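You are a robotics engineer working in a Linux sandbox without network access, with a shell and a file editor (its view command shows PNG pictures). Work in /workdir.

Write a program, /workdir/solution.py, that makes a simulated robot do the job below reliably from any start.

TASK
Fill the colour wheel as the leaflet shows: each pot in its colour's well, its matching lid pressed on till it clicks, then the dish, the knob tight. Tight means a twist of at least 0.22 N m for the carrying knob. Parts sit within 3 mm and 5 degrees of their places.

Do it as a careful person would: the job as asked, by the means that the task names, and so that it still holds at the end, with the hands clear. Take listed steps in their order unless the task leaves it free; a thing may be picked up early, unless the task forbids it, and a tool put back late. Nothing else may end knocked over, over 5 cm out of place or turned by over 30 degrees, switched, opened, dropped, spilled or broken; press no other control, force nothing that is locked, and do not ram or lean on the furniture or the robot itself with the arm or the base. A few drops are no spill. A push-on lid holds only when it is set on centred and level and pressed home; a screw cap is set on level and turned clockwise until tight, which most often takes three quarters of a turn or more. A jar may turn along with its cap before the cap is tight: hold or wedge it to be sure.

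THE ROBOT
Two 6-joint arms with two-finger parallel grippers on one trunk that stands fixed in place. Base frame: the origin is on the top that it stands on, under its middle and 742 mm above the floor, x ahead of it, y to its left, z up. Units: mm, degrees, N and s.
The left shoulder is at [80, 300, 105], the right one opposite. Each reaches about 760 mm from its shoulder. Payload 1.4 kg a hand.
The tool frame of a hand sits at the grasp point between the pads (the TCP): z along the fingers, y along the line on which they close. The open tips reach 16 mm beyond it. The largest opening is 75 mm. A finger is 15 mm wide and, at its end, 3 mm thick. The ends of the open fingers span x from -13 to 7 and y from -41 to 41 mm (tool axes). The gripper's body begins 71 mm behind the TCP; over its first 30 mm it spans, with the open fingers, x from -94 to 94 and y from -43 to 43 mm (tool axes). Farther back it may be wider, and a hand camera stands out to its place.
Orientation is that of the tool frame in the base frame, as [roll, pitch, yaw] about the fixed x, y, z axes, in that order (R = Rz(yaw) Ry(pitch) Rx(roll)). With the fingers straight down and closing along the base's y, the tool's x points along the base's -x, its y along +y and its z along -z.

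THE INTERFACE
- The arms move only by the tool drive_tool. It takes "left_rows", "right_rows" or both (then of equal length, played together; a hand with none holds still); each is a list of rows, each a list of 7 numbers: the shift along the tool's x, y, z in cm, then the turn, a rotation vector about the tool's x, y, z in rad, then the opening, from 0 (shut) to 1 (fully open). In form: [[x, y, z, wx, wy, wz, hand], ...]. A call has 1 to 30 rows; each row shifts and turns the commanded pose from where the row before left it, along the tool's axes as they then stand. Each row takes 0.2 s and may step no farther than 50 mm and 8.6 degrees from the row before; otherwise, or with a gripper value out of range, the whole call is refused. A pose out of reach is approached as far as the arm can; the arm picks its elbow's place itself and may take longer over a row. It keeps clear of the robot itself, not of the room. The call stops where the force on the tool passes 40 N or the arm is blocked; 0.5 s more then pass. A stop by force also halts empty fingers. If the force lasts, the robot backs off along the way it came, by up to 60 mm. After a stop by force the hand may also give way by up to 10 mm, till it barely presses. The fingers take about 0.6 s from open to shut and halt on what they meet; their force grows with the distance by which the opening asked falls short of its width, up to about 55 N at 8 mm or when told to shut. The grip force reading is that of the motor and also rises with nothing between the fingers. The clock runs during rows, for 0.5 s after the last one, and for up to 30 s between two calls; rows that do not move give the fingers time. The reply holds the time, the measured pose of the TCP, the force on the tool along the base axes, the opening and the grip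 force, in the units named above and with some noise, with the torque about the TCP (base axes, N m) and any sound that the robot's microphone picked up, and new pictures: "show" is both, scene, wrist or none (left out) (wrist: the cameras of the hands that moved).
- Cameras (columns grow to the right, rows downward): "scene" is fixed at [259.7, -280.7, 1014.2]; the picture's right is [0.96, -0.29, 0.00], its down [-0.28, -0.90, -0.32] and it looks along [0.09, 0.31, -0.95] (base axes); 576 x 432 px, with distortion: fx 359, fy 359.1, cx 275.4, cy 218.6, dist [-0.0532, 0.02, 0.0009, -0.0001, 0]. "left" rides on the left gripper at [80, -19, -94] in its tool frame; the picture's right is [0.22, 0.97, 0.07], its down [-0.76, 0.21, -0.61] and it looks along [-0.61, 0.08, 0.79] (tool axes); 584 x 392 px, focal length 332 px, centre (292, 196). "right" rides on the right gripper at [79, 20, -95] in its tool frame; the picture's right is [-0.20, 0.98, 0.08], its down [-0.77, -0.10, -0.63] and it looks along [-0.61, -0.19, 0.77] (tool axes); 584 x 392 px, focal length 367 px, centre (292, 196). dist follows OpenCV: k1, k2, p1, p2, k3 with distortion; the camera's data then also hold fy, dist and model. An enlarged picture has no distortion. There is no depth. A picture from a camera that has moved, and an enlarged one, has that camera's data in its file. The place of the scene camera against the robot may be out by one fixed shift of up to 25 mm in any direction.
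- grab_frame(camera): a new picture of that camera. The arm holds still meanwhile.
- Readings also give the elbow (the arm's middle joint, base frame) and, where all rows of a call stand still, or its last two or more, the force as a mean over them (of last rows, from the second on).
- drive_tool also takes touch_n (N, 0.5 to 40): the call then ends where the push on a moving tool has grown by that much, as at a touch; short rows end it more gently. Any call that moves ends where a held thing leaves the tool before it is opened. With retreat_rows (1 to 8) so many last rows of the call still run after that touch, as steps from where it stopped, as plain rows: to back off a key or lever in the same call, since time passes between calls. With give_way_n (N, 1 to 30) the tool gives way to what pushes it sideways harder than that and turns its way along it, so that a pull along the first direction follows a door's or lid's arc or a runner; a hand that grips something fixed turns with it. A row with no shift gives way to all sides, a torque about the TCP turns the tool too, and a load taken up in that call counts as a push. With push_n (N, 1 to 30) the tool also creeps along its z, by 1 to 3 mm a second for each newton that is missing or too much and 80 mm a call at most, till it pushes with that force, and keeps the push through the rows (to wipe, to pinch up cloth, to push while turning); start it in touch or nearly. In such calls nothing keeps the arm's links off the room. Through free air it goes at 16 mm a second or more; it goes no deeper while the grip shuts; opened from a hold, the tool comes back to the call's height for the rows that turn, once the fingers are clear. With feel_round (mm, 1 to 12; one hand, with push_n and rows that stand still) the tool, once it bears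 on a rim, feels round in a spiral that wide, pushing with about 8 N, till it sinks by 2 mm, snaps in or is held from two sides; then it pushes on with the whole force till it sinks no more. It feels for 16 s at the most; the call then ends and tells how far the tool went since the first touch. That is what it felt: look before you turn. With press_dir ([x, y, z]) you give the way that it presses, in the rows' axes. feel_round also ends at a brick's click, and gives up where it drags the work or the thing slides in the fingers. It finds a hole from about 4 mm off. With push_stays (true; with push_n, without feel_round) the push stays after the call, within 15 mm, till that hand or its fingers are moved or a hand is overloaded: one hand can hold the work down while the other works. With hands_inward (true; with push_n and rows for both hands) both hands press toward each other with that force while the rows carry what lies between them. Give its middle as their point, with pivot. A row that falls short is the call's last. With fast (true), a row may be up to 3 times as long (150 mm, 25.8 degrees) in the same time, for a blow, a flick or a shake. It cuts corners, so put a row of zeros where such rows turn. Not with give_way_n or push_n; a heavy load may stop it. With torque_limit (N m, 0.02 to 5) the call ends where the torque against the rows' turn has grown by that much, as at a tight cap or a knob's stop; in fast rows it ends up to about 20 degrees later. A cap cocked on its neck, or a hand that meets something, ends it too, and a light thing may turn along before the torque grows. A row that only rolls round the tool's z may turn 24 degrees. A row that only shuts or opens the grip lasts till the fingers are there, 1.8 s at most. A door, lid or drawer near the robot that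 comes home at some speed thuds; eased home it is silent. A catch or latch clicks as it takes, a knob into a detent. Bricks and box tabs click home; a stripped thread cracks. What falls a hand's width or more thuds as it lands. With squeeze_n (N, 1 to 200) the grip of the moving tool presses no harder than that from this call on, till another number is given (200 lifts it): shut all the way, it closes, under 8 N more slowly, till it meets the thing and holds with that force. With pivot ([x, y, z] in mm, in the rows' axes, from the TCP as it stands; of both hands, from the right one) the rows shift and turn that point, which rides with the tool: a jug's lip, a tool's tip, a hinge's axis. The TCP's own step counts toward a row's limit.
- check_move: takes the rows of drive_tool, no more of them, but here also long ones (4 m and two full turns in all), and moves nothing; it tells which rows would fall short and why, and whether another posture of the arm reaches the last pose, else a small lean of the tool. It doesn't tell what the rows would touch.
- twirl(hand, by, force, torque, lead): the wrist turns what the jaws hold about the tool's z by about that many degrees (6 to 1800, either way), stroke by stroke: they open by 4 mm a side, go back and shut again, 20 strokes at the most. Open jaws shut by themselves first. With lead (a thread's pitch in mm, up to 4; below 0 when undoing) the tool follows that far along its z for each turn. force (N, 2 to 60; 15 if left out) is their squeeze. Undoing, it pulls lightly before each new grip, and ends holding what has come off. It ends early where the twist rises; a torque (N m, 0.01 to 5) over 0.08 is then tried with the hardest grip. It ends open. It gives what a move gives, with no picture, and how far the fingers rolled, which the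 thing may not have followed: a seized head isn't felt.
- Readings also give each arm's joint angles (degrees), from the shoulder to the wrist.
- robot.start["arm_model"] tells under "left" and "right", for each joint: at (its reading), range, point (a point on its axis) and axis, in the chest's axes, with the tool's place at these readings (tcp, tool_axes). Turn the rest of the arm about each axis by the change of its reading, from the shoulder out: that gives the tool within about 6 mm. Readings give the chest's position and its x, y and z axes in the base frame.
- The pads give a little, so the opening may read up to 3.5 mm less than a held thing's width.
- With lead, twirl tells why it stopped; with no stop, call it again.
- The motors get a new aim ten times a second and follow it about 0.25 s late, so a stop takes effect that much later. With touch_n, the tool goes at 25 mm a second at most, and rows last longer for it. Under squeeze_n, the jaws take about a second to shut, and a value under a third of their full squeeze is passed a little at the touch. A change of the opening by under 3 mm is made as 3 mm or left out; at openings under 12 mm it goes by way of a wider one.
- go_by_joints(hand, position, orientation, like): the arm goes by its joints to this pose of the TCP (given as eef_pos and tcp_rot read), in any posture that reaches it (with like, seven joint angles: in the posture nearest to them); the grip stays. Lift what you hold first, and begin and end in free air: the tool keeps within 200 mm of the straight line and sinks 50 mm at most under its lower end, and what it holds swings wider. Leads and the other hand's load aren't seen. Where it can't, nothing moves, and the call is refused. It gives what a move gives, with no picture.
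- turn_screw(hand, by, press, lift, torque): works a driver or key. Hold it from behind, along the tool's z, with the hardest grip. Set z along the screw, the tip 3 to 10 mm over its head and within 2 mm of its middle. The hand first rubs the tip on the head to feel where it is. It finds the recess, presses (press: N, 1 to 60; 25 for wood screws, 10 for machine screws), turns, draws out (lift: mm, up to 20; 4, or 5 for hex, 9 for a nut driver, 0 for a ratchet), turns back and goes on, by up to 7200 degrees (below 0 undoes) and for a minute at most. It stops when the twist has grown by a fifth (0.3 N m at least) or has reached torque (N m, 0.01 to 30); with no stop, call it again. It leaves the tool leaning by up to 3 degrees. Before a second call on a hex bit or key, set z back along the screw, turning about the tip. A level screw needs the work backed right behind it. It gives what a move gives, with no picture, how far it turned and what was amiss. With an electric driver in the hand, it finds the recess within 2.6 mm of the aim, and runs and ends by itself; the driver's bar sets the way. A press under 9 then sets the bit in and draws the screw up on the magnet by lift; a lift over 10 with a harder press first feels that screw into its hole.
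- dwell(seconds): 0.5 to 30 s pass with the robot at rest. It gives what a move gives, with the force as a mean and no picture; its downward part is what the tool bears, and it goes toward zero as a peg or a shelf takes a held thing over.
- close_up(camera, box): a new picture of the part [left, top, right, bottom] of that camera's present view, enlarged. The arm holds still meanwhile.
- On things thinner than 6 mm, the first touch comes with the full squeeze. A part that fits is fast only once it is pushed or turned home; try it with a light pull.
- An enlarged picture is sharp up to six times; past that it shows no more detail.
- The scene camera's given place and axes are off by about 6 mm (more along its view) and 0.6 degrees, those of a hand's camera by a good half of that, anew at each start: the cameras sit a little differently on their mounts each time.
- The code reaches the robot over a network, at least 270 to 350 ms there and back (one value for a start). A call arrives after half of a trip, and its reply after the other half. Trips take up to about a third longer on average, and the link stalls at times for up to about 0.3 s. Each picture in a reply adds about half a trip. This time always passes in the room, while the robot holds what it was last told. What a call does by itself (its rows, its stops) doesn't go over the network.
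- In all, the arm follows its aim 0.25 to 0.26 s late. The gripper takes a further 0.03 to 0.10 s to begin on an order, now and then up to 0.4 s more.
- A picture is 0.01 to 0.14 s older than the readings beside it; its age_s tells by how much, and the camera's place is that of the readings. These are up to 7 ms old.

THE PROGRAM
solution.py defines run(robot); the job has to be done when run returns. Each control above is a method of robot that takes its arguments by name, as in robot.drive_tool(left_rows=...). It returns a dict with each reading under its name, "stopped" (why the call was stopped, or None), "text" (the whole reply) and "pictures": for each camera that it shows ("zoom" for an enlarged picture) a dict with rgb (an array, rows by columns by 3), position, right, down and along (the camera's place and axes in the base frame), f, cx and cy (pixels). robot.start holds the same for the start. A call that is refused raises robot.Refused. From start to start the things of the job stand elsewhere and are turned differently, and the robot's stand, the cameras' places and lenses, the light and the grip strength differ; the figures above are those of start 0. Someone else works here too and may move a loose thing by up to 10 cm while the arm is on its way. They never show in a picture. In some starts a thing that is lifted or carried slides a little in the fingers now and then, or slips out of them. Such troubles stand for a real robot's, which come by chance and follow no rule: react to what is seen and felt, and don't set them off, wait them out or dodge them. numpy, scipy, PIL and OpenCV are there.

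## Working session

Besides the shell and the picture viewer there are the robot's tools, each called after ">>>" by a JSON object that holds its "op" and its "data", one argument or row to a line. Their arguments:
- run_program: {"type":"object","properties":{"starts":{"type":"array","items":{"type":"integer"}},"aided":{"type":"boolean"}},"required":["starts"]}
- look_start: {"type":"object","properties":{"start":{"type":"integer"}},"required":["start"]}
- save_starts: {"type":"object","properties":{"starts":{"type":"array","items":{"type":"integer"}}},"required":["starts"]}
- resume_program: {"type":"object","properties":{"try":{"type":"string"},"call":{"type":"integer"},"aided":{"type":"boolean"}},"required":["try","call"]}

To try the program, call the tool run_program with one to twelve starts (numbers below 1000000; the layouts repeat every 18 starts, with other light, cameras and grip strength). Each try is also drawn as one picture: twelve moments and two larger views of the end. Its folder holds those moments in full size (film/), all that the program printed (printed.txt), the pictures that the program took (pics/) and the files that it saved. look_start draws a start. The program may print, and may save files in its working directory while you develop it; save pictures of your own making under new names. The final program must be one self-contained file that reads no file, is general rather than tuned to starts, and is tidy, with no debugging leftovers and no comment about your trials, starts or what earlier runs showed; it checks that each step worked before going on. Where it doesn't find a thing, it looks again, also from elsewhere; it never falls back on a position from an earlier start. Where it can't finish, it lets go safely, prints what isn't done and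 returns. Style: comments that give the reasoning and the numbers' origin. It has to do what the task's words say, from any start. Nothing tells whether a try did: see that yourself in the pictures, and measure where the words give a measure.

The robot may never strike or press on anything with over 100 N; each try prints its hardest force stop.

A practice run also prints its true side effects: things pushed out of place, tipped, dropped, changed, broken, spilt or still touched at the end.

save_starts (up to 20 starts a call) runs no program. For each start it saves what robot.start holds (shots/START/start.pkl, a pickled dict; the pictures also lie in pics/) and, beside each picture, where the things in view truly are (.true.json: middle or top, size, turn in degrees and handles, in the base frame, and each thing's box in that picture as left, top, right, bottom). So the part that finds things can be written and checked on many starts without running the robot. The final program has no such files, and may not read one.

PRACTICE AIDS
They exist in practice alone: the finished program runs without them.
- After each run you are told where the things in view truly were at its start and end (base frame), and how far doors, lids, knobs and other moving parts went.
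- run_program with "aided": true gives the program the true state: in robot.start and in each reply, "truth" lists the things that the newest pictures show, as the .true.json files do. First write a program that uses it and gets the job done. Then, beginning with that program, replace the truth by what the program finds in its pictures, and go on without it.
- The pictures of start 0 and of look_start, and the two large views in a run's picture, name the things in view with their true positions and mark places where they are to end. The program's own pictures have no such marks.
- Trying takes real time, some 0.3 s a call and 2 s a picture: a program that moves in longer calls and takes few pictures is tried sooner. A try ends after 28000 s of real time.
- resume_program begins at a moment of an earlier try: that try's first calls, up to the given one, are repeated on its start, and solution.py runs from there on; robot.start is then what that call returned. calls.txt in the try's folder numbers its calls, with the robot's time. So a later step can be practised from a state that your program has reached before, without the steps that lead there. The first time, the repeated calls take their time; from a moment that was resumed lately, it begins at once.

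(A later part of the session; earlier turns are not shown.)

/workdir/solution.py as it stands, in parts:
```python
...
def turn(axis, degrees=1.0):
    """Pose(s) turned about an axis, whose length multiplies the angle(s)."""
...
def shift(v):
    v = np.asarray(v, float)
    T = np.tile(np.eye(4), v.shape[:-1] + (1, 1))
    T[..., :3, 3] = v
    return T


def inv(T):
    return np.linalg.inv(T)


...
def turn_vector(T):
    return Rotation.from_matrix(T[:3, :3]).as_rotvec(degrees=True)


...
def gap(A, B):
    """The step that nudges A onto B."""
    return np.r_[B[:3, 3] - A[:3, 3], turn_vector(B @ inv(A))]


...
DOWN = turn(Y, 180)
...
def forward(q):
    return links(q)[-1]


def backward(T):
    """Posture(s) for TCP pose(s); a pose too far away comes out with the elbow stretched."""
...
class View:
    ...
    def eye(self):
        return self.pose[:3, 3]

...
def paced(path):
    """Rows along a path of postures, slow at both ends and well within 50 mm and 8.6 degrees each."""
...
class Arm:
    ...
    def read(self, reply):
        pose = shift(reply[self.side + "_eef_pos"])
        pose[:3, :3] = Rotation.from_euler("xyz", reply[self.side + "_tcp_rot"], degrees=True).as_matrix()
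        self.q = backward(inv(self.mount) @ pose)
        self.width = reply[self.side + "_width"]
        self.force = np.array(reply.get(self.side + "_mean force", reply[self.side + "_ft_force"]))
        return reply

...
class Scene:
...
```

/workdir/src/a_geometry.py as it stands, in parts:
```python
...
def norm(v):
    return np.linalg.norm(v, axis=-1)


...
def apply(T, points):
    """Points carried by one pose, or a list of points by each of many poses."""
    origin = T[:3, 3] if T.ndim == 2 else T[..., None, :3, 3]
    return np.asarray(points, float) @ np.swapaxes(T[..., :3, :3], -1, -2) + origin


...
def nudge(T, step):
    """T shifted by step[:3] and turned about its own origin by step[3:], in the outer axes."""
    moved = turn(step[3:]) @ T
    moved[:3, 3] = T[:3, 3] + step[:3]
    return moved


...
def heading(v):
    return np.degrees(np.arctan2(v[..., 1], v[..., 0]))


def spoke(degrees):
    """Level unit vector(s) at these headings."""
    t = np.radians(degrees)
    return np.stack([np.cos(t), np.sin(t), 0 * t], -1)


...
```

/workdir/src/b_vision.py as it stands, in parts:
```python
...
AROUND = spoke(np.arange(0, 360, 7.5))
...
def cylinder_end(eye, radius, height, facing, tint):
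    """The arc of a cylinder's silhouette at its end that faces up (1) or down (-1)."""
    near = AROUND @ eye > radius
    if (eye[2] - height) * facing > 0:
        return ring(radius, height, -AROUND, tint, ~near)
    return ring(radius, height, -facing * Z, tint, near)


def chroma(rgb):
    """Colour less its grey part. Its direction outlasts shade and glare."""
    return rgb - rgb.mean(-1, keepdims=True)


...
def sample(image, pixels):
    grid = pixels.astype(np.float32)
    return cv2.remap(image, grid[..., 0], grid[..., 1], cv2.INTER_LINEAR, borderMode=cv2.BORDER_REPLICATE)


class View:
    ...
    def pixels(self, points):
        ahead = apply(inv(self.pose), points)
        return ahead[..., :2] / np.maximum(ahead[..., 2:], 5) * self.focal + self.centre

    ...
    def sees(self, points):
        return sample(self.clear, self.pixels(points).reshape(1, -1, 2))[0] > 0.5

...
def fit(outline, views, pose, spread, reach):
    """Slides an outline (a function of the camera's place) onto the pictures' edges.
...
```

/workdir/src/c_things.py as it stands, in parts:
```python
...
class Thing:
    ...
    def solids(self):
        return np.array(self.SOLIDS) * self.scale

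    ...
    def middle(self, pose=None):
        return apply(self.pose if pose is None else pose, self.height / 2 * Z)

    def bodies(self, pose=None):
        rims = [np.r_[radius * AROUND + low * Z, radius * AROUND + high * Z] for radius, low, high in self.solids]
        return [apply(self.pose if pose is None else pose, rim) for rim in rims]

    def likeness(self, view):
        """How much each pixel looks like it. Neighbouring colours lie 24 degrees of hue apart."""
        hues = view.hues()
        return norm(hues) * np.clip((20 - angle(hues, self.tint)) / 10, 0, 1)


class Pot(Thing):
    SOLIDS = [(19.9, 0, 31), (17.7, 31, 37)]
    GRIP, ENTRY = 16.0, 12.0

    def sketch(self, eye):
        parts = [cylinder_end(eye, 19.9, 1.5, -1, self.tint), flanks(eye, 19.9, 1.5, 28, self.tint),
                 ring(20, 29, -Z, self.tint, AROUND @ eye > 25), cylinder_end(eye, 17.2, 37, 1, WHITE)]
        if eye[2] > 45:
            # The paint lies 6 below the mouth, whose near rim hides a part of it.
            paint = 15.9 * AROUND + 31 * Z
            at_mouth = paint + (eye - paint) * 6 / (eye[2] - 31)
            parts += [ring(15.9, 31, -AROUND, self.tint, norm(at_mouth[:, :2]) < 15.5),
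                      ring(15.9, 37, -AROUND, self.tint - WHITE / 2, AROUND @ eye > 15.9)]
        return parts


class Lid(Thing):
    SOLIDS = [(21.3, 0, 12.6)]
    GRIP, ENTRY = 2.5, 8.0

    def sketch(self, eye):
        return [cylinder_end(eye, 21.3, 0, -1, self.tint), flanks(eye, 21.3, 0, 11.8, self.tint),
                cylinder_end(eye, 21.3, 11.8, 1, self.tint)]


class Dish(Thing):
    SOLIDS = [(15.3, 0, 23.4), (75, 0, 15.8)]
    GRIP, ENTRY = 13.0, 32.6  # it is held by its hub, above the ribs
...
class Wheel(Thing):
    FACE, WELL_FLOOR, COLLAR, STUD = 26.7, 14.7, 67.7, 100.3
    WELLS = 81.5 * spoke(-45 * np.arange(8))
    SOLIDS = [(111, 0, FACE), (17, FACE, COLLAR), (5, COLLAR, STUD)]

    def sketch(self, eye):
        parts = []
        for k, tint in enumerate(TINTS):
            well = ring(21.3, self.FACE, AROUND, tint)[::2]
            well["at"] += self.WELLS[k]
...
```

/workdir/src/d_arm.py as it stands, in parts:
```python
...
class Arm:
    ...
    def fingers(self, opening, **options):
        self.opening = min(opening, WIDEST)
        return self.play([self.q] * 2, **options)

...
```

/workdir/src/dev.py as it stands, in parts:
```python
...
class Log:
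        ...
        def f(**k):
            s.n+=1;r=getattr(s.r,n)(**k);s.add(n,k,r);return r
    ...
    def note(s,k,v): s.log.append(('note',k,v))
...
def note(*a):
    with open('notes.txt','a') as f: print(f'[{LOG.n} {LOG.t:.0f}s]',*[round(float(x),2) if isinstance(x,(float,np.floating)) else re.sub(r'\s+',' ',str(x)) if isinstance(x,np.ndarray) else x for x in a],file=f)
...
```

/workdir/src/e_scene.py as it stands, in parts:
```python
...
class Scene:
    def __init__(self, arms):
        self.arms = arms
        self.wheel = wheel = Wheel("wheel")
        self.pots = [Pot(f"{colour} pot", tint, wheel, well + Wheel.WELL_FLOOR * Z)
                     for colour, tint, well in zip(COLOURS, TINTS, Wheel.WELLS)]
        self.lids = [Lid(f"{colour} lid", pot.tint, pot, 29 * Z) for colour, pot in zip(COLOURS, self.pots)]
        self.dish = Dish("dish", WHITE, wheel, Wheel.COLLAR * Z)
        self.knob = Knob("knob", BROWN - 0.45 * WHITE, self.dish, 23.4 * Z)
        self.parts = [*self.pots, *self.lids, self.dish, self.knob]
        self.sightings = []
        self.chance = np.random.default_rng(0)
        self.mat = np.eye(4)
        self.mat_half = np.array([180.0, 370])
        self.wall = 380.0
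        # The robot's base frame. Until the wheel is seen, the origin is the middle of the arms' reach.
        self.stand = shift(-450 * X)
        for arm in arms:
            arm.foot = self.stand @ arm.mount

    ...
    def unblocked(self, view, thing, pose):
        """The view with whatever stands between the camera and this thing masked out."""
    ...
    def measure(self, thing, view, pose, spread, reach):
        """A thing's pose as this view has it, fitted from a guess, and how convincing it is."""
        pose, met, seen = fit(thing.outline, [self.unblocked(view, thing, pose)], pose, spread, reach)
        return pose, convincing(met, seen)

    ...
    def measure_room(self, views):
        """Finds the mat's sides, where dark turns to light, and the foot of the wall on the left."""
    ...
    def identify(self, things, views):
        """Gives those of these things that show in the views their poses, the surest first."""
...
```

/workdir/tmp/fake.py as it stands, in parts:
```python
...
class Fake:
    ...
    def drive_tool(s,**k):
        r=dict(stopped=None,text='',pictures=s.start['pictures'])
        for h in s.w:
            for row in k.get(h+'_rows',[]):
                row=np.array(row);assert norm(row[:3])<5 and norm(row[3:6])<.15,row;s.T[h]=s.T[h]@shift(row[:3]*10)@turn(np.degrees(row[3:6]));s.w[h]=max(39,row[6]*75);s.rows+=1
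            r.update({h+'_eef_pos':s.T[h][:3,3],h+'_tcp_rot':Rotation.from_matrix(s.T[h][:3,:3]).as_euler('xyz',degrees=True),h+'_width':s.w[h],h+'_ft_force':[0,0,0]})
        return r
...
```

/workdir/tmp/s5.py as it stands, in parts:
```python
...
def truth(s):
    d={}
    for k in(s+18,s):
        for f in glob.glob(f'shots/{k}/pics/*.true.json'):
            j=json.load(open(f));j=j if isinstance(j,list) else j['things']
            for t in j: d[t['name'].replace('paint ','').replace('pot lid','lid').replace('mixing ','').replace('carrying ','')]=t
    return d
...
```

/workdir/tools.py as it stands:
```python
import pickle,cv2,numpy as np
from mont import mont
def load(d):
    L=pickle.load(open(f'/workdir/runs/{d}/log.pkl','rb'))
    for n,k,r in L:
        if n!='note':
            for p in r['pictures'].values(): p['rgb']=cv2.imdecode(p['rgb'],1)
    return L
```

```bash
cd /workdir && cat > exp/e7.py <<'E'
class A:
    def __init__(s,robot,h): s.r=robot;s.h=h;s.a=Arm(robot,h);s.aim=s.a.q.copy()
    def play(s,Q,**kw):
        T=forward(np.r_[[s.aim],Q]);D=inv(T[:-1])@T[1:];s.aim=np.array(Q[-1])
        rows=[[*map(float,d[:3,3]/10),*map(float,np.radians(turn_vector(d))),1] for d in D]
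        for i in range(0,len(rows),30): r=s.a.read(s.r.drive_tool(**{s.h+'_rows':rows[i:i+30]},**kw))
        return np.r_[gap(forward(s.aim),forward(s.a.q))[:3],s.aim-s.a.q]
    def line(s,v,n,rest=1,**kw):
        T=forward(s.aim);return s.play(backward(shift(np.minimum(np.arange(1,n+1+rest)/n,1)[:,None]*np.array(v))@T),**kw)
def run(robot):
    Scene([Arm(robot,h) for h in('left','right')]);np.set_printoptions(precision=2)
    a=A(robot,'left');rng=np.random.default_rng(0)
    T=turn(Z,-12)@shift([480,0,150])@turn(Y,-30)@DOWN;a.play(paced(np.linspace(a.aim,backward(T))))
    def rep(tag,f,n=7):
        E=np.array([f() for i in range(n)]);note(tag,'mean',E.mean(0),'std',E.std(0));note('   x',E[:,0],'z',E[:,2],'elb',E[:,5])
    def cyc(h,n,**kw): a.line([0,0,h],2);return a.line([0,0,-h],n,**kw)
    rep('fast',lambda:cyc(10,2));rep('slow',lambda:cyc(10,10));rep('veryslow',lambda:cyc(10,28))
    def wig(amp,n,per):
        k=np.arange(1,n+1);return a.play(a.aim+(amp*(1-k/n)*np.cos(2*np.pi*k/per))[:,None]*np.array([.5,-.8,1,-1,1,1]))
    rep('wig',lambda:wig(1.2,16,4));rep('wigfast',lambda:wig(1.2,12,2))
    rep('roll',lambda:a.play([a.aim+np.eye(6)[5]*d for d in(1,2,1,0)]))
    rep('swing',lambda:a.play([a.aim+np.eye(6)[0]*d for d in(.2,.4,.2,0)]))
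    rep('still',lambda:a.play([a.aim]*4))
    a.line([0,0,20],3);a.line([0,0,-10],5);rep('steps',lambda:a.line([0,0,-2],2),12)
E
cat src/[a-e]_*.py exp/e7.py src/dev.py > solution.py
```

```text
(no output)
```

>>> {"op": "run_program", "data": {
  "starts": [0]
}}

```text
start 0: the program ran to its end; ended at 224 s after 92 calls; force stops 0; side effects: none; picture: runs/017_start0/film.png
truly, at the start (base frame, mm): red paint pot middle [316.0, 421.0, 28.0], turned 111.0 degrees; orange paint pot middle [560.0, -34.0, 28.0], turned 131.0 degrees; yellow paint pot middle [565.0, 414.0, 28.0], turned -124.0 degrees; green paint pot middle [234.0, 264.0, 23.0], turned -141.0 degrees; teal paint pot middle [381.0, 430.0, 28.0], turned 18.0 degrees; blue paint pot middle [400.0, 296.0, 28.0], turned 40.0 degrees; purple paint pot middle [206.0, 370.0, 22.0], turned -53.0 degrees; pink paint pot middle [285.0, 99.0, 28.0], turned -50.0 degrees; mixing dish middle [593.0, -210.0, 21.0], turned 144.0 degrees; red pot lid middle [414.0, -213.0, 16.0], turned 38.0 degrees; orange pot lid middle [444.0, -40.0, 16.0], turned 129.0 degrees; yellow pot lid middle [329.0, -128.0, 16.0], turned 14.0 degrees; green pot lid middle [364.0, -244.0, 16.0], turned 16.0 degrees; teal pot lid middle [507.0, -45.0, 16.0], turned -4.0 degrees; blue pot lid middle [617.0, -39.0, 16.0], turned 156.0 degrees; purple pot lid middle [413.0, -116.0, 16.0], turned 138.0 degrees
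truly, at the end (base frame, mm): red paint pot middle [316.0, 421.0, 28.0], turned 111.0 degrees; orange paint pot middle [560.0, -34.0, 28.0], turned 131.0 degrees; yellow paint pot middle [565.0, 414.0, 28.0], turned -124.0 degrees; green paint pot middle [234.0, 264.0, 23.0], turned -141.0 degrees; teal paint pot middle [381.0, 430.0, 28.0], turned 18.0 degrees; blue paint pot middle [400.0, 296.0, 28.0], turned 40.0 degrees; purple paint pot middle [206.0, 370.0, 22.0], turned -53.0 degrees; pink paint pot middle [285.0, 99.0, 28.0], turned -50.0 degrees; mixing dish middle [593.0, -210.0, 21.0], turned 144.0 degrees; red pot lid middle [414.0, -213.0, 16.0], turned 38.0 degrees; orange pot lid middle [444.0, -40.0, 16.0], turned 129.0 degrees; yellow pot lid middle [329.0, -128.0, 16.0], turned 14.0 degrees; green pot lid middle [364.0, -244.0, 16.0], turned 16.0 degrees; teal pot lid middle [507.0, -45.0, 16.0], turned -4.0 degrees; blue pot lid middle [617.0, -39.0, 16.0], turned 156.0 degrees; purple pot lid middle [413.0, -116.0, 16.0], turned 138.0 degrees
```

```bash
cd /workdir && cat runs/017_start0/notes.txt
```

```text
[15 24s] fast mean [-2.13 -0.6 -2.03 -0.04 -0.13 -0.05 -0.47 0.37 -0.41] std [0.52 0.43 1.38 0.04 0.17 0.46 0.29 0.02 0.04]
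[15 24s]    x [-2.21 -2.01 -1.51 -1.51 -2.91 -2.81 -1.91] z [-3.3 -1.5 -1.6 -2.6 -2.7 -3.4 0.9] elb [-0.41 -0.03 0.44 0.18 -0.51 -0.68 0.64]
[29 56s] slow mean [-1.33 -1.05 -3.24 -0. -0.27 -0.14 -0.2 0.36 -0.38] std [0.47 0.4 1.34 0.06 0.12 0.37 0.33 0.06 0.03]
[29 56s]    x [-2.31 -1.61 -1.31 -0.91 -0.81 -1.11 -1.21] z [-2.6 -1.7 -2.8 -2.8 -3.1 -3.4 -6.3] elb [-0.17 -0.07 0.2 0.11 0.02 -0.1 -1. ]
[43 114s] veryslow mean [-2.81 -0.77 -5.13 0.03 0.22 -1.31 0.47 0.26 -0.43] std [1.37 0.62 0.49 0.05 0.39 0.58 0.19 0.01 0.02]
[43 114s]    x [-1.41 -1.11 -1.61 -2.91 -3.71 -3.91 -5.01] z [-5.5 -5.3 -5. -4.7 -5.6 -4.2 -5.6] elb [-0.61 -0.73 -0.78 -1.33 -1.7 -1.76 -2.27]
[50 142s] wig mean [-2.73 0.47 -3.3 0.01 0.98 -2.26 1.34 -0.01 -0.07] std [0.92 0.29 0.62 0.05 0.16 0.26 0.13 0.05 0.07]
[50 142s]    x [-3.41 -1.21 -2.61 -4.01 -2.21 -3.61 -2.01] z [-3.4 -2.5 -4.6 -3.5 -3.2 -3.1 -2.8] elb [-2.26 -1.71 -2.28 -2.49 -2.34 -2.59 -2.15]
[57 165s] wigfast mean [-3.95 0.07 -5.19 0.14 1.03 -2.68 1.42 -0.17 -0.04] std [0.86 0.59 1.53 0.08 0.09 0.24 0.1 0.1 0.04]
[57 165s]    x [-3.11 -4.71 -4.61 -3.21 -4.71 -4.71 -2.61] z [-4.2 -6.9 -6.2 -3.8 -7. -5.5 -2.7] elb [-2.32 -2.91 -2.96 -2.41 -2.81 -2.84 -2.5 ]
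[64 178s] roll mean [-4. -1.17 -4.24 0.25 1.23 -2.84 1.64 -0.31 -1.03] std [0.66 0.27 0.84 0.03 0.04 0.19 0.06 0.03 0.06]
[64 178s]    x [-4.61 -3.61 -4.01 -3.51 -5.01 -2.91 -4.31] z [-5.1 -3.8 -4.2 -3.3 -5.5 -3.1 -4.7] elb [-3.09 -2.72 -2.74 -2.71 -3.15 -2.63 -2.88]
[71 190s] swing mean [-4.55 -0.82 -5.07 0.28 1.23 -2.98 1.61 -0.39 -0.72] std [0.97 0.28 1.36 0.02 0.07 0.32 0.06 0.04 0.03]
[71 190s]    x [-4.11 -4.21 -4.11 -3.41 -4.21 -5.21 -6.61] z [-4.4 -4.3 -4.2 -3.8 -4.6 -6.4 -7.8] elb [-2.89 -2.91 -2.83 -2.62 -2.79 -3.15 -3.68]
[78 202s] still mean [-6.41 -0.6 -7.8 0.31 1.32 -3.59 1.67 -0.4 -0.7 ] std [0. 0. 0. 0. 0. 0. 0. 0. 0.]
[78 202s]    x [-6.41 -6.41 -6.41 -6.41 -6.41 -6.41 -6.41] z [-7.8 -7.8 -7.8 -7.8 -7.8 -7.8 -7.8] elb [-3.59 -3.59 -3.59 -3.59 -3.59 -3.59 -3.59]
[92 224s] steps mean [-5.41 -0.85 -6.6 0.33 1.05 -2.93 1.36 -0.46 -0.67] std [0.46 0.53 0.62 0.08 0.14 0.28 0.14 0.06 0.04]
[92 224s]    x [-5.81 -5.81 -5.31 -5.51 -5.41 -5.01 -4.11 -5.21 -5.81 -5.61 -5.71 -5.61] z [-7.6 -5.9 -6.1 -6.7 -7.6 -5.9 -5.8 -6.8 -6.9 -6.8 -7.1 -6. ] elb [-3.55 -3.12 -2.97 -3.06 -3.1 -2.63 -2.43 -2.67 -2.9 -2.92 -3.12 -2.73]
[92 224s] cpu 0.93
```

```bash
cd /workdir
python3 - <<'E'
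p='src/c_things.py';s=open(p).read()
s=s.replace('''    def likeness(self, view):
        """How much each''','''    def skin(self, eye):
        """Points on its coloured side that face the camera."""
        radius, low, high = self.solids[0]
        facing = spoke(heading(eye) + np.arange(-50, 51, 10))
        return np.concatenate([radius * facing + height * Z for height in np.linspace(low, high, 7)[2:5]])

    def likeness(self, view):
        """How much each''')
s=s.replace('''                cylinder_end(eye, 21.3, 11.8, 1, self.tint)]
''','''                cylinder_end(eye, 21.3, 11.8, 1, self.tint)]

    def skin(self, eye):
        return np.concatenate([radius * AROUND[::3] + self.height * Z for radius in (6, 13)])
''')
s=s.replace("26.7, 14.7, 67.7","26.7, 15.7, 67.7").replace("GRIP, ENTRY = 16.0, 12.0","GRIP, ENTRY = 16.0, 11.0").replace("GRIP, ENTRY = 2.5, 8.0","GRIP, ENTRY = 2.5, 6.8")
open(p,'w').write(s)
p='src/e_scene.py';s=open(p).read()
s=s.replace("pot, 29 * Z)","pot, 30.2 * Z)")
open(p,'w').write(s)
E
cat > tmp/s17.py <<'E'
from lib import *
sys.path.append('tmp');from s5 import truth
def hue(c): c=chroma(np.array(c,float));return np.degrees(np.arctan2(3**.5*(c[1]-c[2]),2*c[0]-c[1]-c[2]))
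R={}
for s in map(int,sys.argv[2:]):
    S,V,F=pickle.load(open(f'tmp/c{s}.pkl','rb'));S.mat=np.eye(4);S.measure_room(V);found=S.identify(S.parts,V);d=truth(s)
    ts=[t for t in S.parts if t.pose is not None and t.name in d]
    A=np.array([t.middle() for t in ts]);B=np.array([d[t.name]['centre'] for t in ts])
    x=least_squares(lambda x:(apply(nudge(np.eye(4),np.r_[x[:3],0,0,x[3]]),A)-B).ravel(),np.r_[np.median(B-A,0),0],loss='soft_l1').x;W=nudge(np.eye(4),np.r_[x[:3],0,0,x[3]])
    for t in ts:
        if norm(apply(W,t.middle())-d[t.name]['centre'])>12: print('WRONG',s,t.name,t.merit);continue
        for v in V:
            u=S.unblocked(v,t,t.pose)
            if u.sees(t.bodies()[0]).mean()>.9:
                T,m=S.measure(t,v,t.pose,[10,10,2,2,2,2],8)
                if m>.5:
                    c=np.median(sample(v.rgb,v.pixels(apply(T,t.skin(apply(inv(T),v.eye))))[None])[0],0)
                    R.setdefault(t.name,[]).append((s,(hue(c)-hue(t.tint)+180)%360-180,norm(chroma(c))/(c.max()+15),c.max(),hue(t.tint)%360))
pickle.dump(R,open(sys.argv[1],'wb'))
E
./py tmp/s17.py tmp/h1.pkl 0 1 2 3 4 5 6 7 8 | grep WRONG & ./py tmp/s17.py tmp/h2.pkl 9 10 11 12 13 15 16 17 | grep WRONG; wait; ./py - <<'E'
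from lib import *
A,B=[pickle.load(open(f'tmp/h{i}.pkl','rb')) for i in(1,2)]
for k in A:
    x=np.array(A[k]+B[k]);print(k,len(x),'dhue',np.percentile(x[:,1],[1,10,50,90,99]).round(),'sat',np.percentile(x[:,2],[1,10,50,99]),'v',np.percentile(x[:,3],[1,50,99]).round(),'tint',np.percentile(x[:,4],[0,50,100]).round())
E
```

```text
WRONG 13 teal lid 0.7058823529411765
WRONG 16 blue lid 0.75
WRONG 17 purple pot 0.5584415584415584
WRONG 3 teal pot 0.6509433962264151
WRONG 4 red pot 0.8758620689655172
WRONG 8 teal pot 0.8473282442748091
red pot 34 dhue [-8. -7. -0.  4. 12.] sat [0.24 0.4  0.51 0.59] v [ 67.  99. 139.] tint [  0. 355. 360.]
orange pot 30 dhue [-17. -13.  -6.  -3.   0.] sat [0.22 0.43 0.5  0.63] v [ 78. 119. 172.] tint [22. 25. 30.]
yellow pot 44 dhue [-9. -5. -2. -0.  1.] sat [0.33 0.41 0.58 0.68] v [ 70. 112. 170.] tint [50. 53. 55.]
teal pot 34 dhue [-7. -5. -0.  2. 22.] sat [0.16 0.42 0.51 0.62] v [ 44.  72. 116.] tint [179. 182. 189.]
blue pot 33 dhue [-4. -2. -1.  1.  5.] sat [0.4  0.46 0.53 0.58] v [ 71. 105. 140.] tint [229. 232. 234.]
red lid 28 dhue [-13.  -9.  -2.   8.  10.] sat [0.2  0.27 0.57 0.63] v [138. 176. 232.] tint [  0. 353. 360.]
orange lid 22 dhue [-13.  -7.  -3.   3.   4.] sat [0.14 0.24 0.49 0.61] v [143. 216. 240.] tint [22. 25. 28.]
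yellow lid 31 dhue [-4. -3. -0.  3.  4.] sat [0.19 0.5  0.59 0.71] v [148. 208. 233.] tint [50. 52. 55.]
green lid 31 dhue [-8. -4. -0. 10. 21.] sat [0.13 0.14 0.43 0.52] v [ 87. 128. 208.] tint [117. 123. 127.]
teal lid 29 dhue [-9. -5.  1.  5.  8.] sat [0.2  0.4  0.54 0.63] v [104. 146. 240.] tint [178. 182. 187.]
purple lid 29 dhue [-15. -14.  -2.   1.   3.] sat [0.13 0.18 0.43 0.49] v [107. 153. 218.] tint [265. 267. 270.]
pink lid 15 dhue [-16.  -9.  -3.   8.   9.] sat [0.19 0.27 0.31 0.34] v [183. 205. 236.] tint [319. 323. 325.]
knob 6 dhue [-1. -1.  3. 10. 12.] sat [0.21 0.22 0.27 0.29] v [32. 48. 86.] tint [16. 16. 16.]
green pot 39 dhue [-38.  -9.   1.   5.   8.] sat [0.07 0.26 0.39 0.48] v [ 39.  61. 139.] tint [119. 123. 127.]
purple pot 33 dhue [-16.  -7.  -3.   4.   7.] sat [0.16 0.25 0.39 0.46] v [ 52.  76. 127.] tint [265. 268. 270.]
pink pot 41 dhue [-7. -6. -0.  7. 20.] sat [0.26 0.28 0.31 0.37] v [ 77. 116. 152.] tint [318. 323. 331.]
blue lid 31 dhue [-4. -2.  1.  2.  4.] sat [0.27 0.41 0.54 0.59] v [137. 190. 237.] tint [229. 232. 235.]
dish 18 dhue [-178. -172. -140.  112.  172.] sat [0.   0.   0.01 0.04] v [ 99. 128. 169.] tint [0. 0. 0.]
```

```bash
cd /workdir && wc -l src/*.py && cat build.sh py lib.py show.py
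```

```text
  140 src/a_geometry.py
  161 src/b_vision.py
  176 src/c_things.py
  198 src/d_arm.py
   40 src/dev.py
  257 src/e_scene.py
  165 src/f_plan.py
  101 src/g_survey.py
  181 src/h_skills.py
   12 src/i_job.py
   84 src/kin0.py
 1515 total
#!/bin/bash
cd /workdir; cat src/[a-z]_*.py src/dev.py > solution.py; python3 -m py_compile solution.py
#!/bin/bash
rm -f /workdir/tmp/a.png /workdir/tmp/b.png
OMP_NUM_THREADS=1 OPENBLAS_NUM_THREADS=1 PYTHONPATH=$PYTHONPATH:/workdir exec python3 "$@"
import sys,glob,pickle,os,time;sys.path[:0]=['/workdir']
from tools import *
for _f in sorted(glob.glob('/workdir/src/[a-z]_*.py')): exec(compile(open(_f).read(),_f,'exec'))
np.set_printoptions(precision=2,suppress=True,linewidth=190)
def note(*a): print(*[round(float(x),2) if isinstance(x,(float,np.floating)) else x for x in a])
def keep(*a): pass
def runof(s): return [d.split('/')[-1] for d in sorted(glob.glob(f'/workdir/runs/0[01][901]_start{s}'))][0]
def campose(p):
    U,_,V=np.linalg.svd(np.c_[p['right'],p['down'],p['along']]);T=shift(p['position']);T[:3,:3]=U@V;return T
def draw(view,items,k=2,crop=None):
    im=cv2.resize(np.clip(view.rgb*(.75+.25*view.clear[...,None]),0,255).astype('u1'),None,fx=k,fy=k,interpolation=cv2.INTER_CUBIC)
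    for it in items:
        if isinstance(it,tuple):
            t,T=it;at,px,n,ok=view.find(t.outline(apply(inv(T),view.eye)),T,.8);P=apply(T,at);ok=ok&(norm(view.pixels(P)-px)<1)
        else: P=it;ok=[2]*len(P)
        for u,o in zip(view.pixels(P),ok): cv2.circle(im,tuple(int(x) for x in np.round(((u+.5)*k-.5)*4)),5,[(255,0,0),(0,255,0),(0,255,255)][int(o)],-1,cv2.LINE_AA,2)
    if crop is not None:
        u=(view.pixels(crop[0])*k).astype(int);r=crop[1];im=np.pad(im,((r,r),(r,r),(0,0)));u=np.clip(u,0,[im.shape[1]-2*r,im.shape[0]-2*r]);im=im[u[1]:u[1]+2*r,u[0]:u[0]+2*r]
    return np.ascontiguousarray(im)
def label(im,s): cv2.putText(im,s,(3,14),0,.5,(255,255,0),1,cv2.LINE_AA);return im
def tell(r): pass
def shot(*a): pass
def snapshot(*a): pass
class _R: pass
def restore(L,st):
    rb=_R();rb.start=L[0][2];S=Scene([Arm(rb,h) for h in('left','right')]);S.__dict__.update(st['scene']);S.by={t.name:t for t in [S.wheel]+S.parts}
    for t,d in zip([S.wheel]+S.parts,st['things']): t.__dict__.update({k:v for k,v in copy.deepcopy(d).items() if k!='seat'})
    for a,d in zip(S.arms,st['arms']): a.__dict__.update(d);a.load=S.by.get(d['load'])
    return S
def shots(run,names=None,calls=None):
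    """yields (name,call,scene,view,items,picture) of logged shot()s"""
    L=load(run);pics={r['call']:list(r['pictures'].items())[0] for n,k,r in L[1:] if n!='note' and r['pictures']}
    for n,k,r in L:
        if n=='note' and k=='shot':
            name,call,pose,clear,items,st=r
            if (names and name not in names) or (calls and call not in calls): continue
            S=restore(L,st);side,p=pics[max(c for c in pics if c<=call)];a=S.arms[side=='right'];v=View(p,pose,a.balance);v.arm=a;v.clear=np.unpackbits(clear)[:v.clear.size].reshape(v.clear.shape).astype('f4')
            yield name,call,S,v,[(S.by[t],T) for t,T in items],p
def survey_views(run,which='survey'):
    L=load(run);name,call,st=[r for n,k,r in L if n=='note' and k=='state' and r[0]==which][0];S=restore(L,st);V=[]
    for n,k,r in L[1:]:
        if n!='note' and r['pictures'] and r['call']<=call:
            side,p=list(r['pictures'].items())[0];a=S.arms[side=='right'];a.read(r);V.append(a.view(p))
    for a in S.arms: a.q=PARKED
    return S,V
def planimg(S,V,h=0,step=1.5):
    P=plan_grid(np.arange(-330,330,step),np.arange(-520,520,step),h);tot=0;c=1e-9
    for v in V:
        px=v.pixels(P);w=(sample(v.clear,px)*np.cos(np.radians(angle(v.eye-P,Z)))**14)[...,None];tot=tot+w*sample(v.rgb,px);c=c+w
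    im=np.clip(tot/c,0,255).astype('u1');f=lambda p:(int((p[1]+520)/step),int((p[0]+330)/step))
    cv2.polylines(im,[np.array([f(p) for p in apply(S.mat,np.c_[S.mat_half*[[1,1],[1,-1],[-1,-1],[-1,1]],[0]*4])])],True,(0,255,255));cv2.line(im,*[f(p) for p in apply(S.mat,[[-300,S.wall,0],[300,S.wall,0]])],(255,0,0))
    im=np.ascontiguousarray(im[::-1,::-1])
    for t in S.standing_about():
        u=f(t.middle());u=(im.shape[1]-u[0],im.shape[0]-u[1]);cv2.putText(im,t.name[:3]+t.name[-3:][0]+' %.2f %d'%(getattr(t,'merit',0),angle(t.pose[:3,2],Z)),u,0,.35,(255,255,0),1,cv2.LINE_AA)
    return im
# ./py show.py run names(comma|all) calls(a-b,c|all) [zoom crop cols]
from lib import *
run,names,calls=sys.argv[1:4];k,crop,cols=[float(x) for x in sys.argv[4:7]] or (1,0,3)
calls=None if calls=='all' else [c for r in calls.split(',') for c in range(int(r.split('-')[0]),int(r.split('-')[-1])+1)]
o=[label(draw(v,it,k,(it[-1][0].middle(it[-1][1]),int(crop)) if crop else None),f'{c} {n}') for n,c,S,v,it,p in shots(run,None if names=='all' else names.split(','),calls)]
mont(o[:30],'tmp/a.png',int(cols))
```

```bash
cd /workdir && cat src/a_geometry.py src/b_vision.py
```

```text
import copy

import cv2
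import numpy as np
from scipy.ndimage import gaussian_filter1d, maximum_filter1d, minimum_filter1d
from scipy.optimize import least_squares
from scipy.spatial.transform import Rotation

# ---------------------------------------------------------------------------
# Geometry. Lengths are in mm, angles in degrees, poses are 4 x 4 matrices.
# ---------------------------------------------------------------------------

X, Y, Z = np.eye(3)


class Trouble(Exception):
    """A step did not work; the caller may look again and have another go."""


def norm(v):
    return np.linalg.norm(v, axis=-1)


def unit(v):
    return v / np.maximum(norm(v), 1e-9)[..., None]


def turn(axis, degrees=1.0):
    """Pose(s) turned about an axis, whose length multiplies the angle(s)."""
    vectors = np.radians(np.asarray(degrees, float))[..., None] * axis
    T = np.zeros(vectors.shape[:-1] + (4, 4))
    T[..., :3, :3] = Rotation.from_rotvec(vectors.reshape(-1, 3)).as_matrix().reshape(vectors.shape + (3,))
    T[..., 3, 3] = 1
    return T


def shift(v):
    v = np.asarray(v, float)
    T = np.tile(np.eye(4), v.shape[:-1] + (1, 1))
    T[..., :3, 3] = v
    return T


def inv(T):
    return np.linalg.inv(T)


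def apply(T, points):
    """Points carried by one pose, or a list of points by each of many poses."""
    origin = T[:3, 3] if T.ndim == 2 else T[..., None, :3, 3]
    return np.asarray(points, float) @ np.swapaxes(T[..., :3, :3], -1, -2) + origin


def turn_vector(T):
    return Rotation.from_matrix(T[:3, :3]).as_rotvec(degrees=True)


def nudge(T, step):
    """T shifted by step[:3] and turned about its own origin by step[3:], in the outer axes."""
    moved = turn(step[3:]) @ T
    moved[:3, 3] = T[:3, 3] + step[:3]
    return moved


def gap(A, B):
    """The step that nudges A onto B."""
    return np.r_[B[:3, 3] - A[:3, 3], turn_vector(B @ inv(A))]


def angle(a, b):
    return np.degrees(np.arccos(np.clip((unit(a) * unit(b)).sum(-1), -1, 1)))


def heading(v):
    return np.degrees(np.arctan2(v[..., 1], v[..., 0]))


def spoke(degrees):
    """Level unit vector(s) at these headings."""
    t = np.radians(degrees)
    return np.stack([np.cos(t), np.sin(t), 0 * t], -1)


def standing(origin, axis=Z):
    """The pose of a round thing with this axis."""
    return shift(origin) @ turn(unit(np.cross(Z, axis) + 1e-7 * X), angle(Z, axis))


# ---------------------------------------------------------------------------
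# Kinematics. The link lengths are those of robot.start["arm_model"]. A posture is
# (swing, shoulder, elbow, wrist pitch, wrist side, roll).
# ---------------------------------------------------------------------------

SHOULDER = np.array([20.0, 0, 105])
UPPER_ARM = 264.0
FOREARM = np.array([245.0, 0, 60])
WRIST = 74.0
HAND = np.array([44.0, 0, 166.3])
DOWN = turn(Y, 180)
# The joints' ranges less 3 degrees; the elbow stays off its stretched position at 14 degrees.
JOINT_LOW = np.array([-140, -80, 26, -85, -80, -115])
JOINT_HIGH = np.array([140, 112, 170, 85, 80, 115])


def links(q):
    """Poses of shoulder, elbow, wrist, hand root and TCP against the arm's foot."""
    swing, lift, bend, pitch, side, roll = np.moveaxis(np.asarray(q, float), -1, 0)
    shoulder = turn(Z, swing) @ shift(SHOULDER) @ turn(Y, lift)
    elbow = shoulder @ shift(UPPER_ARM * Z) @ turn(Y, bend - 90)
    wrist = elbow @ shift(FOREARM) @ turn(Y, pitch - 90)
    root = wrist @ shift(-WRIST * Z) @ turn(X, side) @ turn(Z, roll) @ DOWN
    return shoulder, elbow, wrist, root, root @ shift(HAND)


def forward(q):
    return links(q)[-1]


def backward(T):
    """Posture(s) for TCP pose(s); a pose too far away comes out with the elbow stretched."""
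    root = T[..., :3, 3] - T[..., :3, :3] @ HAND
    swing = heading(root)
    M = turn(Z, -swing) @ T @ DOWN
    lean = np.arctan2(M[..., 0, 2], M[..., 2, 2])
    side = -np.arcsin(np.clip(M[..., 1, 2], -1, 1))
    roll = np.arctan2(M[..., 1, 0], M[..., 1, 1])
    out = norm(root[..., :2]) - SHOULDER[0] + WRIST * np.sin(lean)
    up = root[..., 2] - SHOULDER[2] + WRIST * np.cos(lean)
    fore = norm(FOREARM)
    fold = np.arccos(np.clip((out**2 + up**2 - UPPER_ARM**2 - fore**2) / (2 * UPPER_ARM * fore), -1, 1))
    lift = np.arctan2(out, up) - np.arctan2(fore * np.sin(fold), UPPER_ARM + fore * np.cos(fold))
    bend = fold + np.arctan2(FOREARM[2], FOREARM[0])
    rest = np.degrees([lift, bend, lean + np.pi - lift - bend, side, roll])
    return np.stack([swing, *rest], -1)


def leeway(q):
    """Degrees to the nearest joint limit; below 0 the posture is out of reach."""
    return np.minimum(q - JOINT_LOW, JOINT_HIGH - q).min(-1)

# ---------------------------------------------------------------------------
# Seeing. A thing is measured by sliding the outline of its model onto the edges in a
# hand camera's picture. The scene camera isn't used: the arms often fill its view.
# ---------------------------------------------------------------------------

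# A point of an outline. Its tint weighs red, green and blue into a value that rises
# toward "inward"; with a width, the value dips along a line that wide instead.
EDGE = np.dtype([("at", float, 3), ("along", float, 3), ("inward", float, 3), ("tint", float, 3), ("width", float)])
AROUND = spoke(np.arange(0, 360, 7.5))
WHITE = np.ones(3) / 3


def edges(at, along, inward, tint, width=0.0):
    made = np.zeros(len(at), EDGE)
    for field, value in zip(EDGE.names, (at, along, inward, tint, width)):
        made[field] = value
    return made


def ring(radius, height, inward, tint, shown=True):
    whole = edges(radius * AROUND + height * Z, np.cross(Z, AROUND), inward, tint)
    return whole[np.broadcast_to(shown, len(whole))]


def flanks(eye, radius, low, high, tint):
    """The two straight sides of a cylinder's silhouette."""
    heights = np.arange(low + 2, high - 1, 2.5)[:, None] * Z
    half = np.degrees(np.arccos(min(1, radius / max(norm(eye[:2]), 1))))
    sides = [edges(radius * out + heights, Z, -out, tint) for out in spoke(heading(eye) + np.array([-half, half]))]
    return np.concatenate(sides)[:None if half > 45 else 0]


def cylinder_end(eye, radius, height, facing, tint):
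    """The arc of a cylinder's silhouette at its end that faces up (1) or down (-1)."""
    near = AROUND @ eye > radius
    if (eye[2] - height) * facing > 0:
        return ring(radius, height, -AROUND, tint, ~near)
    return ring(radius, height, -facing * Z, tint, near)


def chroma(rgb):
    """Colour less its grey part. Its direction outlasts shade and glare."""
    return rgb - rgb.mean(-1, keepdims=True)


def hue_tint(degrees):
    return unit(np.cos(np.radians(np.asarray(degrees)[..., None] - [0, 120, 240])))


def sample(image, pixels):
    grid = pixels.astype(np.float32)
    return cv2.remap(image, grid[..., 0], grid[..., 1], cv2.INTER_LINEAR, borderMode=cv2.BORDER_REPLICATE)


class View:
    """A picture, its camera's pose, and a mask of where nothing known blocks the sight."""

    def __init__(self, picture, pose, balance):
        self.rgb = (picture["rgb"] * balance).astype(np.float32)
        self.focal = picture["f"]
        self.centre = np.array([picture["cx"], picture["cy"]]) - 0.5  # counted from a pixel's middle
        self.pose = pose
        self.clear = np.zeros(self.rgb.shape[:2], np.float32)
        self.clear[3:-3, 3:-3] = 1

    @property
    def eye(self):
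        return self.pose[:3, 3]

    def pixels(self, points):
        ahead = apply(inv(self.pose), points)
        return ahead[..., :2] / np.maximum(ahead[..., 2:], 5) * self.focal + self.centre

    def ground(self, pixel, height):
        """Where a pixel's ray comes down to this height."""
        ray = self.pose[:3, :3] @ np.r_[(pixel - self.centre) / self.focal, 1]
        return self.eye + ray * (height - self.eye[2]) / min(ray[2], -0.01)

    def sees(self, points):
        return sample(self.clear, self.pixels(points).reshape(1, -1, 2))[0] > 0.5

    def behind(self, bodies, border=3):
        """This view with convex bodies, given by their corners, masked out."""
        view = copy.copy(self)
        view.clear = self.clear.copy()
        for corners in bodies:
            if apply(inv(self.pose), corners)[:, 2].max() > 5:
                hull = cv2.convexHull(self.pixels(corners).round().astype(np.int32))
                cv2.fillConvexPoly(view.clear, hull, 0)
                cv2.polylines(view.clear, [hull], True, 0, 2 * border)
        return view

    def hues(self):
        """Each pixel's chroma direction, faded out where it is nearly grey or blocked."""
        rgb = cv2.GaussianBlur(self.rgb, (0, 0), 0.8)
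        colour = chroma(rgb)
        # Table, mat and walls stay under 0.25 in this measure of saturation.
        weight = np.clip((norm(colour) / (rgb.max(-1) + 15) - 0.17) / 0.12, 0, 1) * self.clear
        return unit(colour) * weight[..., None]

    def find(self, outline, pose, reach):
        """Looks for each visible point's edge within reach (mm) across it.

        Gives the points, the pixels of their edges, the normals there, and which were found.
        """
        outline = outline[self.sees(apply(pose, outline["at"]))]
        if not len(outline):
            return np.zeros((0, 3)), np.zeros((0, 2)), np.zeros((0, 2)), np.zeros(0, bool)
        at, width = outline["at"], outline["width"]
        here = self.pixels(apply(pose, at))
        along, inward = (10 * (self.pixels(apply(pose, at + 0.1 * outline[way])) - here) for way in ("along", "inward"))
        normal = unit(along[:, ::-1] * [1, -1])
        stretch = (normal * inward).sum(1)
        normal[stretch < 0] *= -1
        span = np.clip(reach * self.focal / norm(apply(pose, at) - self.eye), 2, 30)
        # Steps of half a pixel; wide lines get longer ones, so that one filter suits all.
        step = np.maximum(0.5, width * abs(stretch) / 4)
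        count = int(2 * span.max()) + 8
        offsets = step[:, None] * np.arange(-count, count + 1)
        rgb = sample(self.rgb, here[:, None] + normal[:, None] * offsets[..., None])
        value = (rgb * outline["tint"][:, None]).sum(-1)
        response = np.where(width[:, None] > 0, 4 * gaussian_filter1d(value, 2, order=2), gaussian_filter1d(value, 1.6, order=1))
        peaks = (response == maximum_filter1d(response, 3)) & (abs(offsets) <= span[:, None])
        liking = peaks * response / (1 + (offsets / span[:, None]) ** 2)
        rows, best = np.arange(len(at)), liking[:, 1:-1].argmax(1) + 1
        before, peak, after = (response[rows, best + k] for k in (-1, 0, 1))
        between = np.clip(0.5 * (before - after) / np.minimum(before - 2 * peak + after, -1e-6), -1, 1)
        # Grain alone gives responses of up to about 1.
        return at, here + normal * (offsets[rows, best] + between * step)[:, None], normal, liking[rows, best] > 1.3


def fit(outline, views, pose, spread, reach):
    """Slides an outline (a function of the camera's place) onto the pictures' edges.

    spread is how far the pose may be out, as (x, y, z, three turns); reach how far off its
    edges are sought at first. Gives the pose, the edge points met and those in sight.
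    """
    start = pose
    stiffness = np.diag(np.asarray(spread, float) ** -2.0)
    for span in np.geomspace(reach, 0.8, 3 + int(np.log2(reach))):
        sightings = [(view, *view.find(outline(apply(inv(pose), view.eye)), pose, span)) for view in views]
        for _ in range(4):
            system, pull, met, seen = stiffness.copy(), stiffness @ gap(pose, start), 0, 0
            for view, at, pixels, normal, found in sightings:
                points = apply(pose, at)
                now = view.pixels(points)
                miss = ((pixels - now) * normal).sum(1)
                depth = np.maximum(apply(inv(view.pose), points)[:, 2], 5)
                slope = np.c_[normal * view.focal, -((now - view.centre) * normal).sum(1)]
                slope = slope / depth[:, None] @ view.pose[:3, :3].T
                jacobian = np.c_[slope, np.radians(np.cross(points - pose[:3, 3], slope))]
                usual = np.maximum(0.6, 0.3 * span * view.focal / depth)
                weight = found / (1 + (miss / usual) ** 2) / usual
                system += jacobian.T * weight @ jacobian
                pull += jacobian.T @ (weight * miss)
                met += (found & (abs(miss) < 1.5 * usual)).sum()
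                seen += len(at)
            pose = nudge(pose, np.linalg.solve(system, pull))
    return pose, met, seen
```

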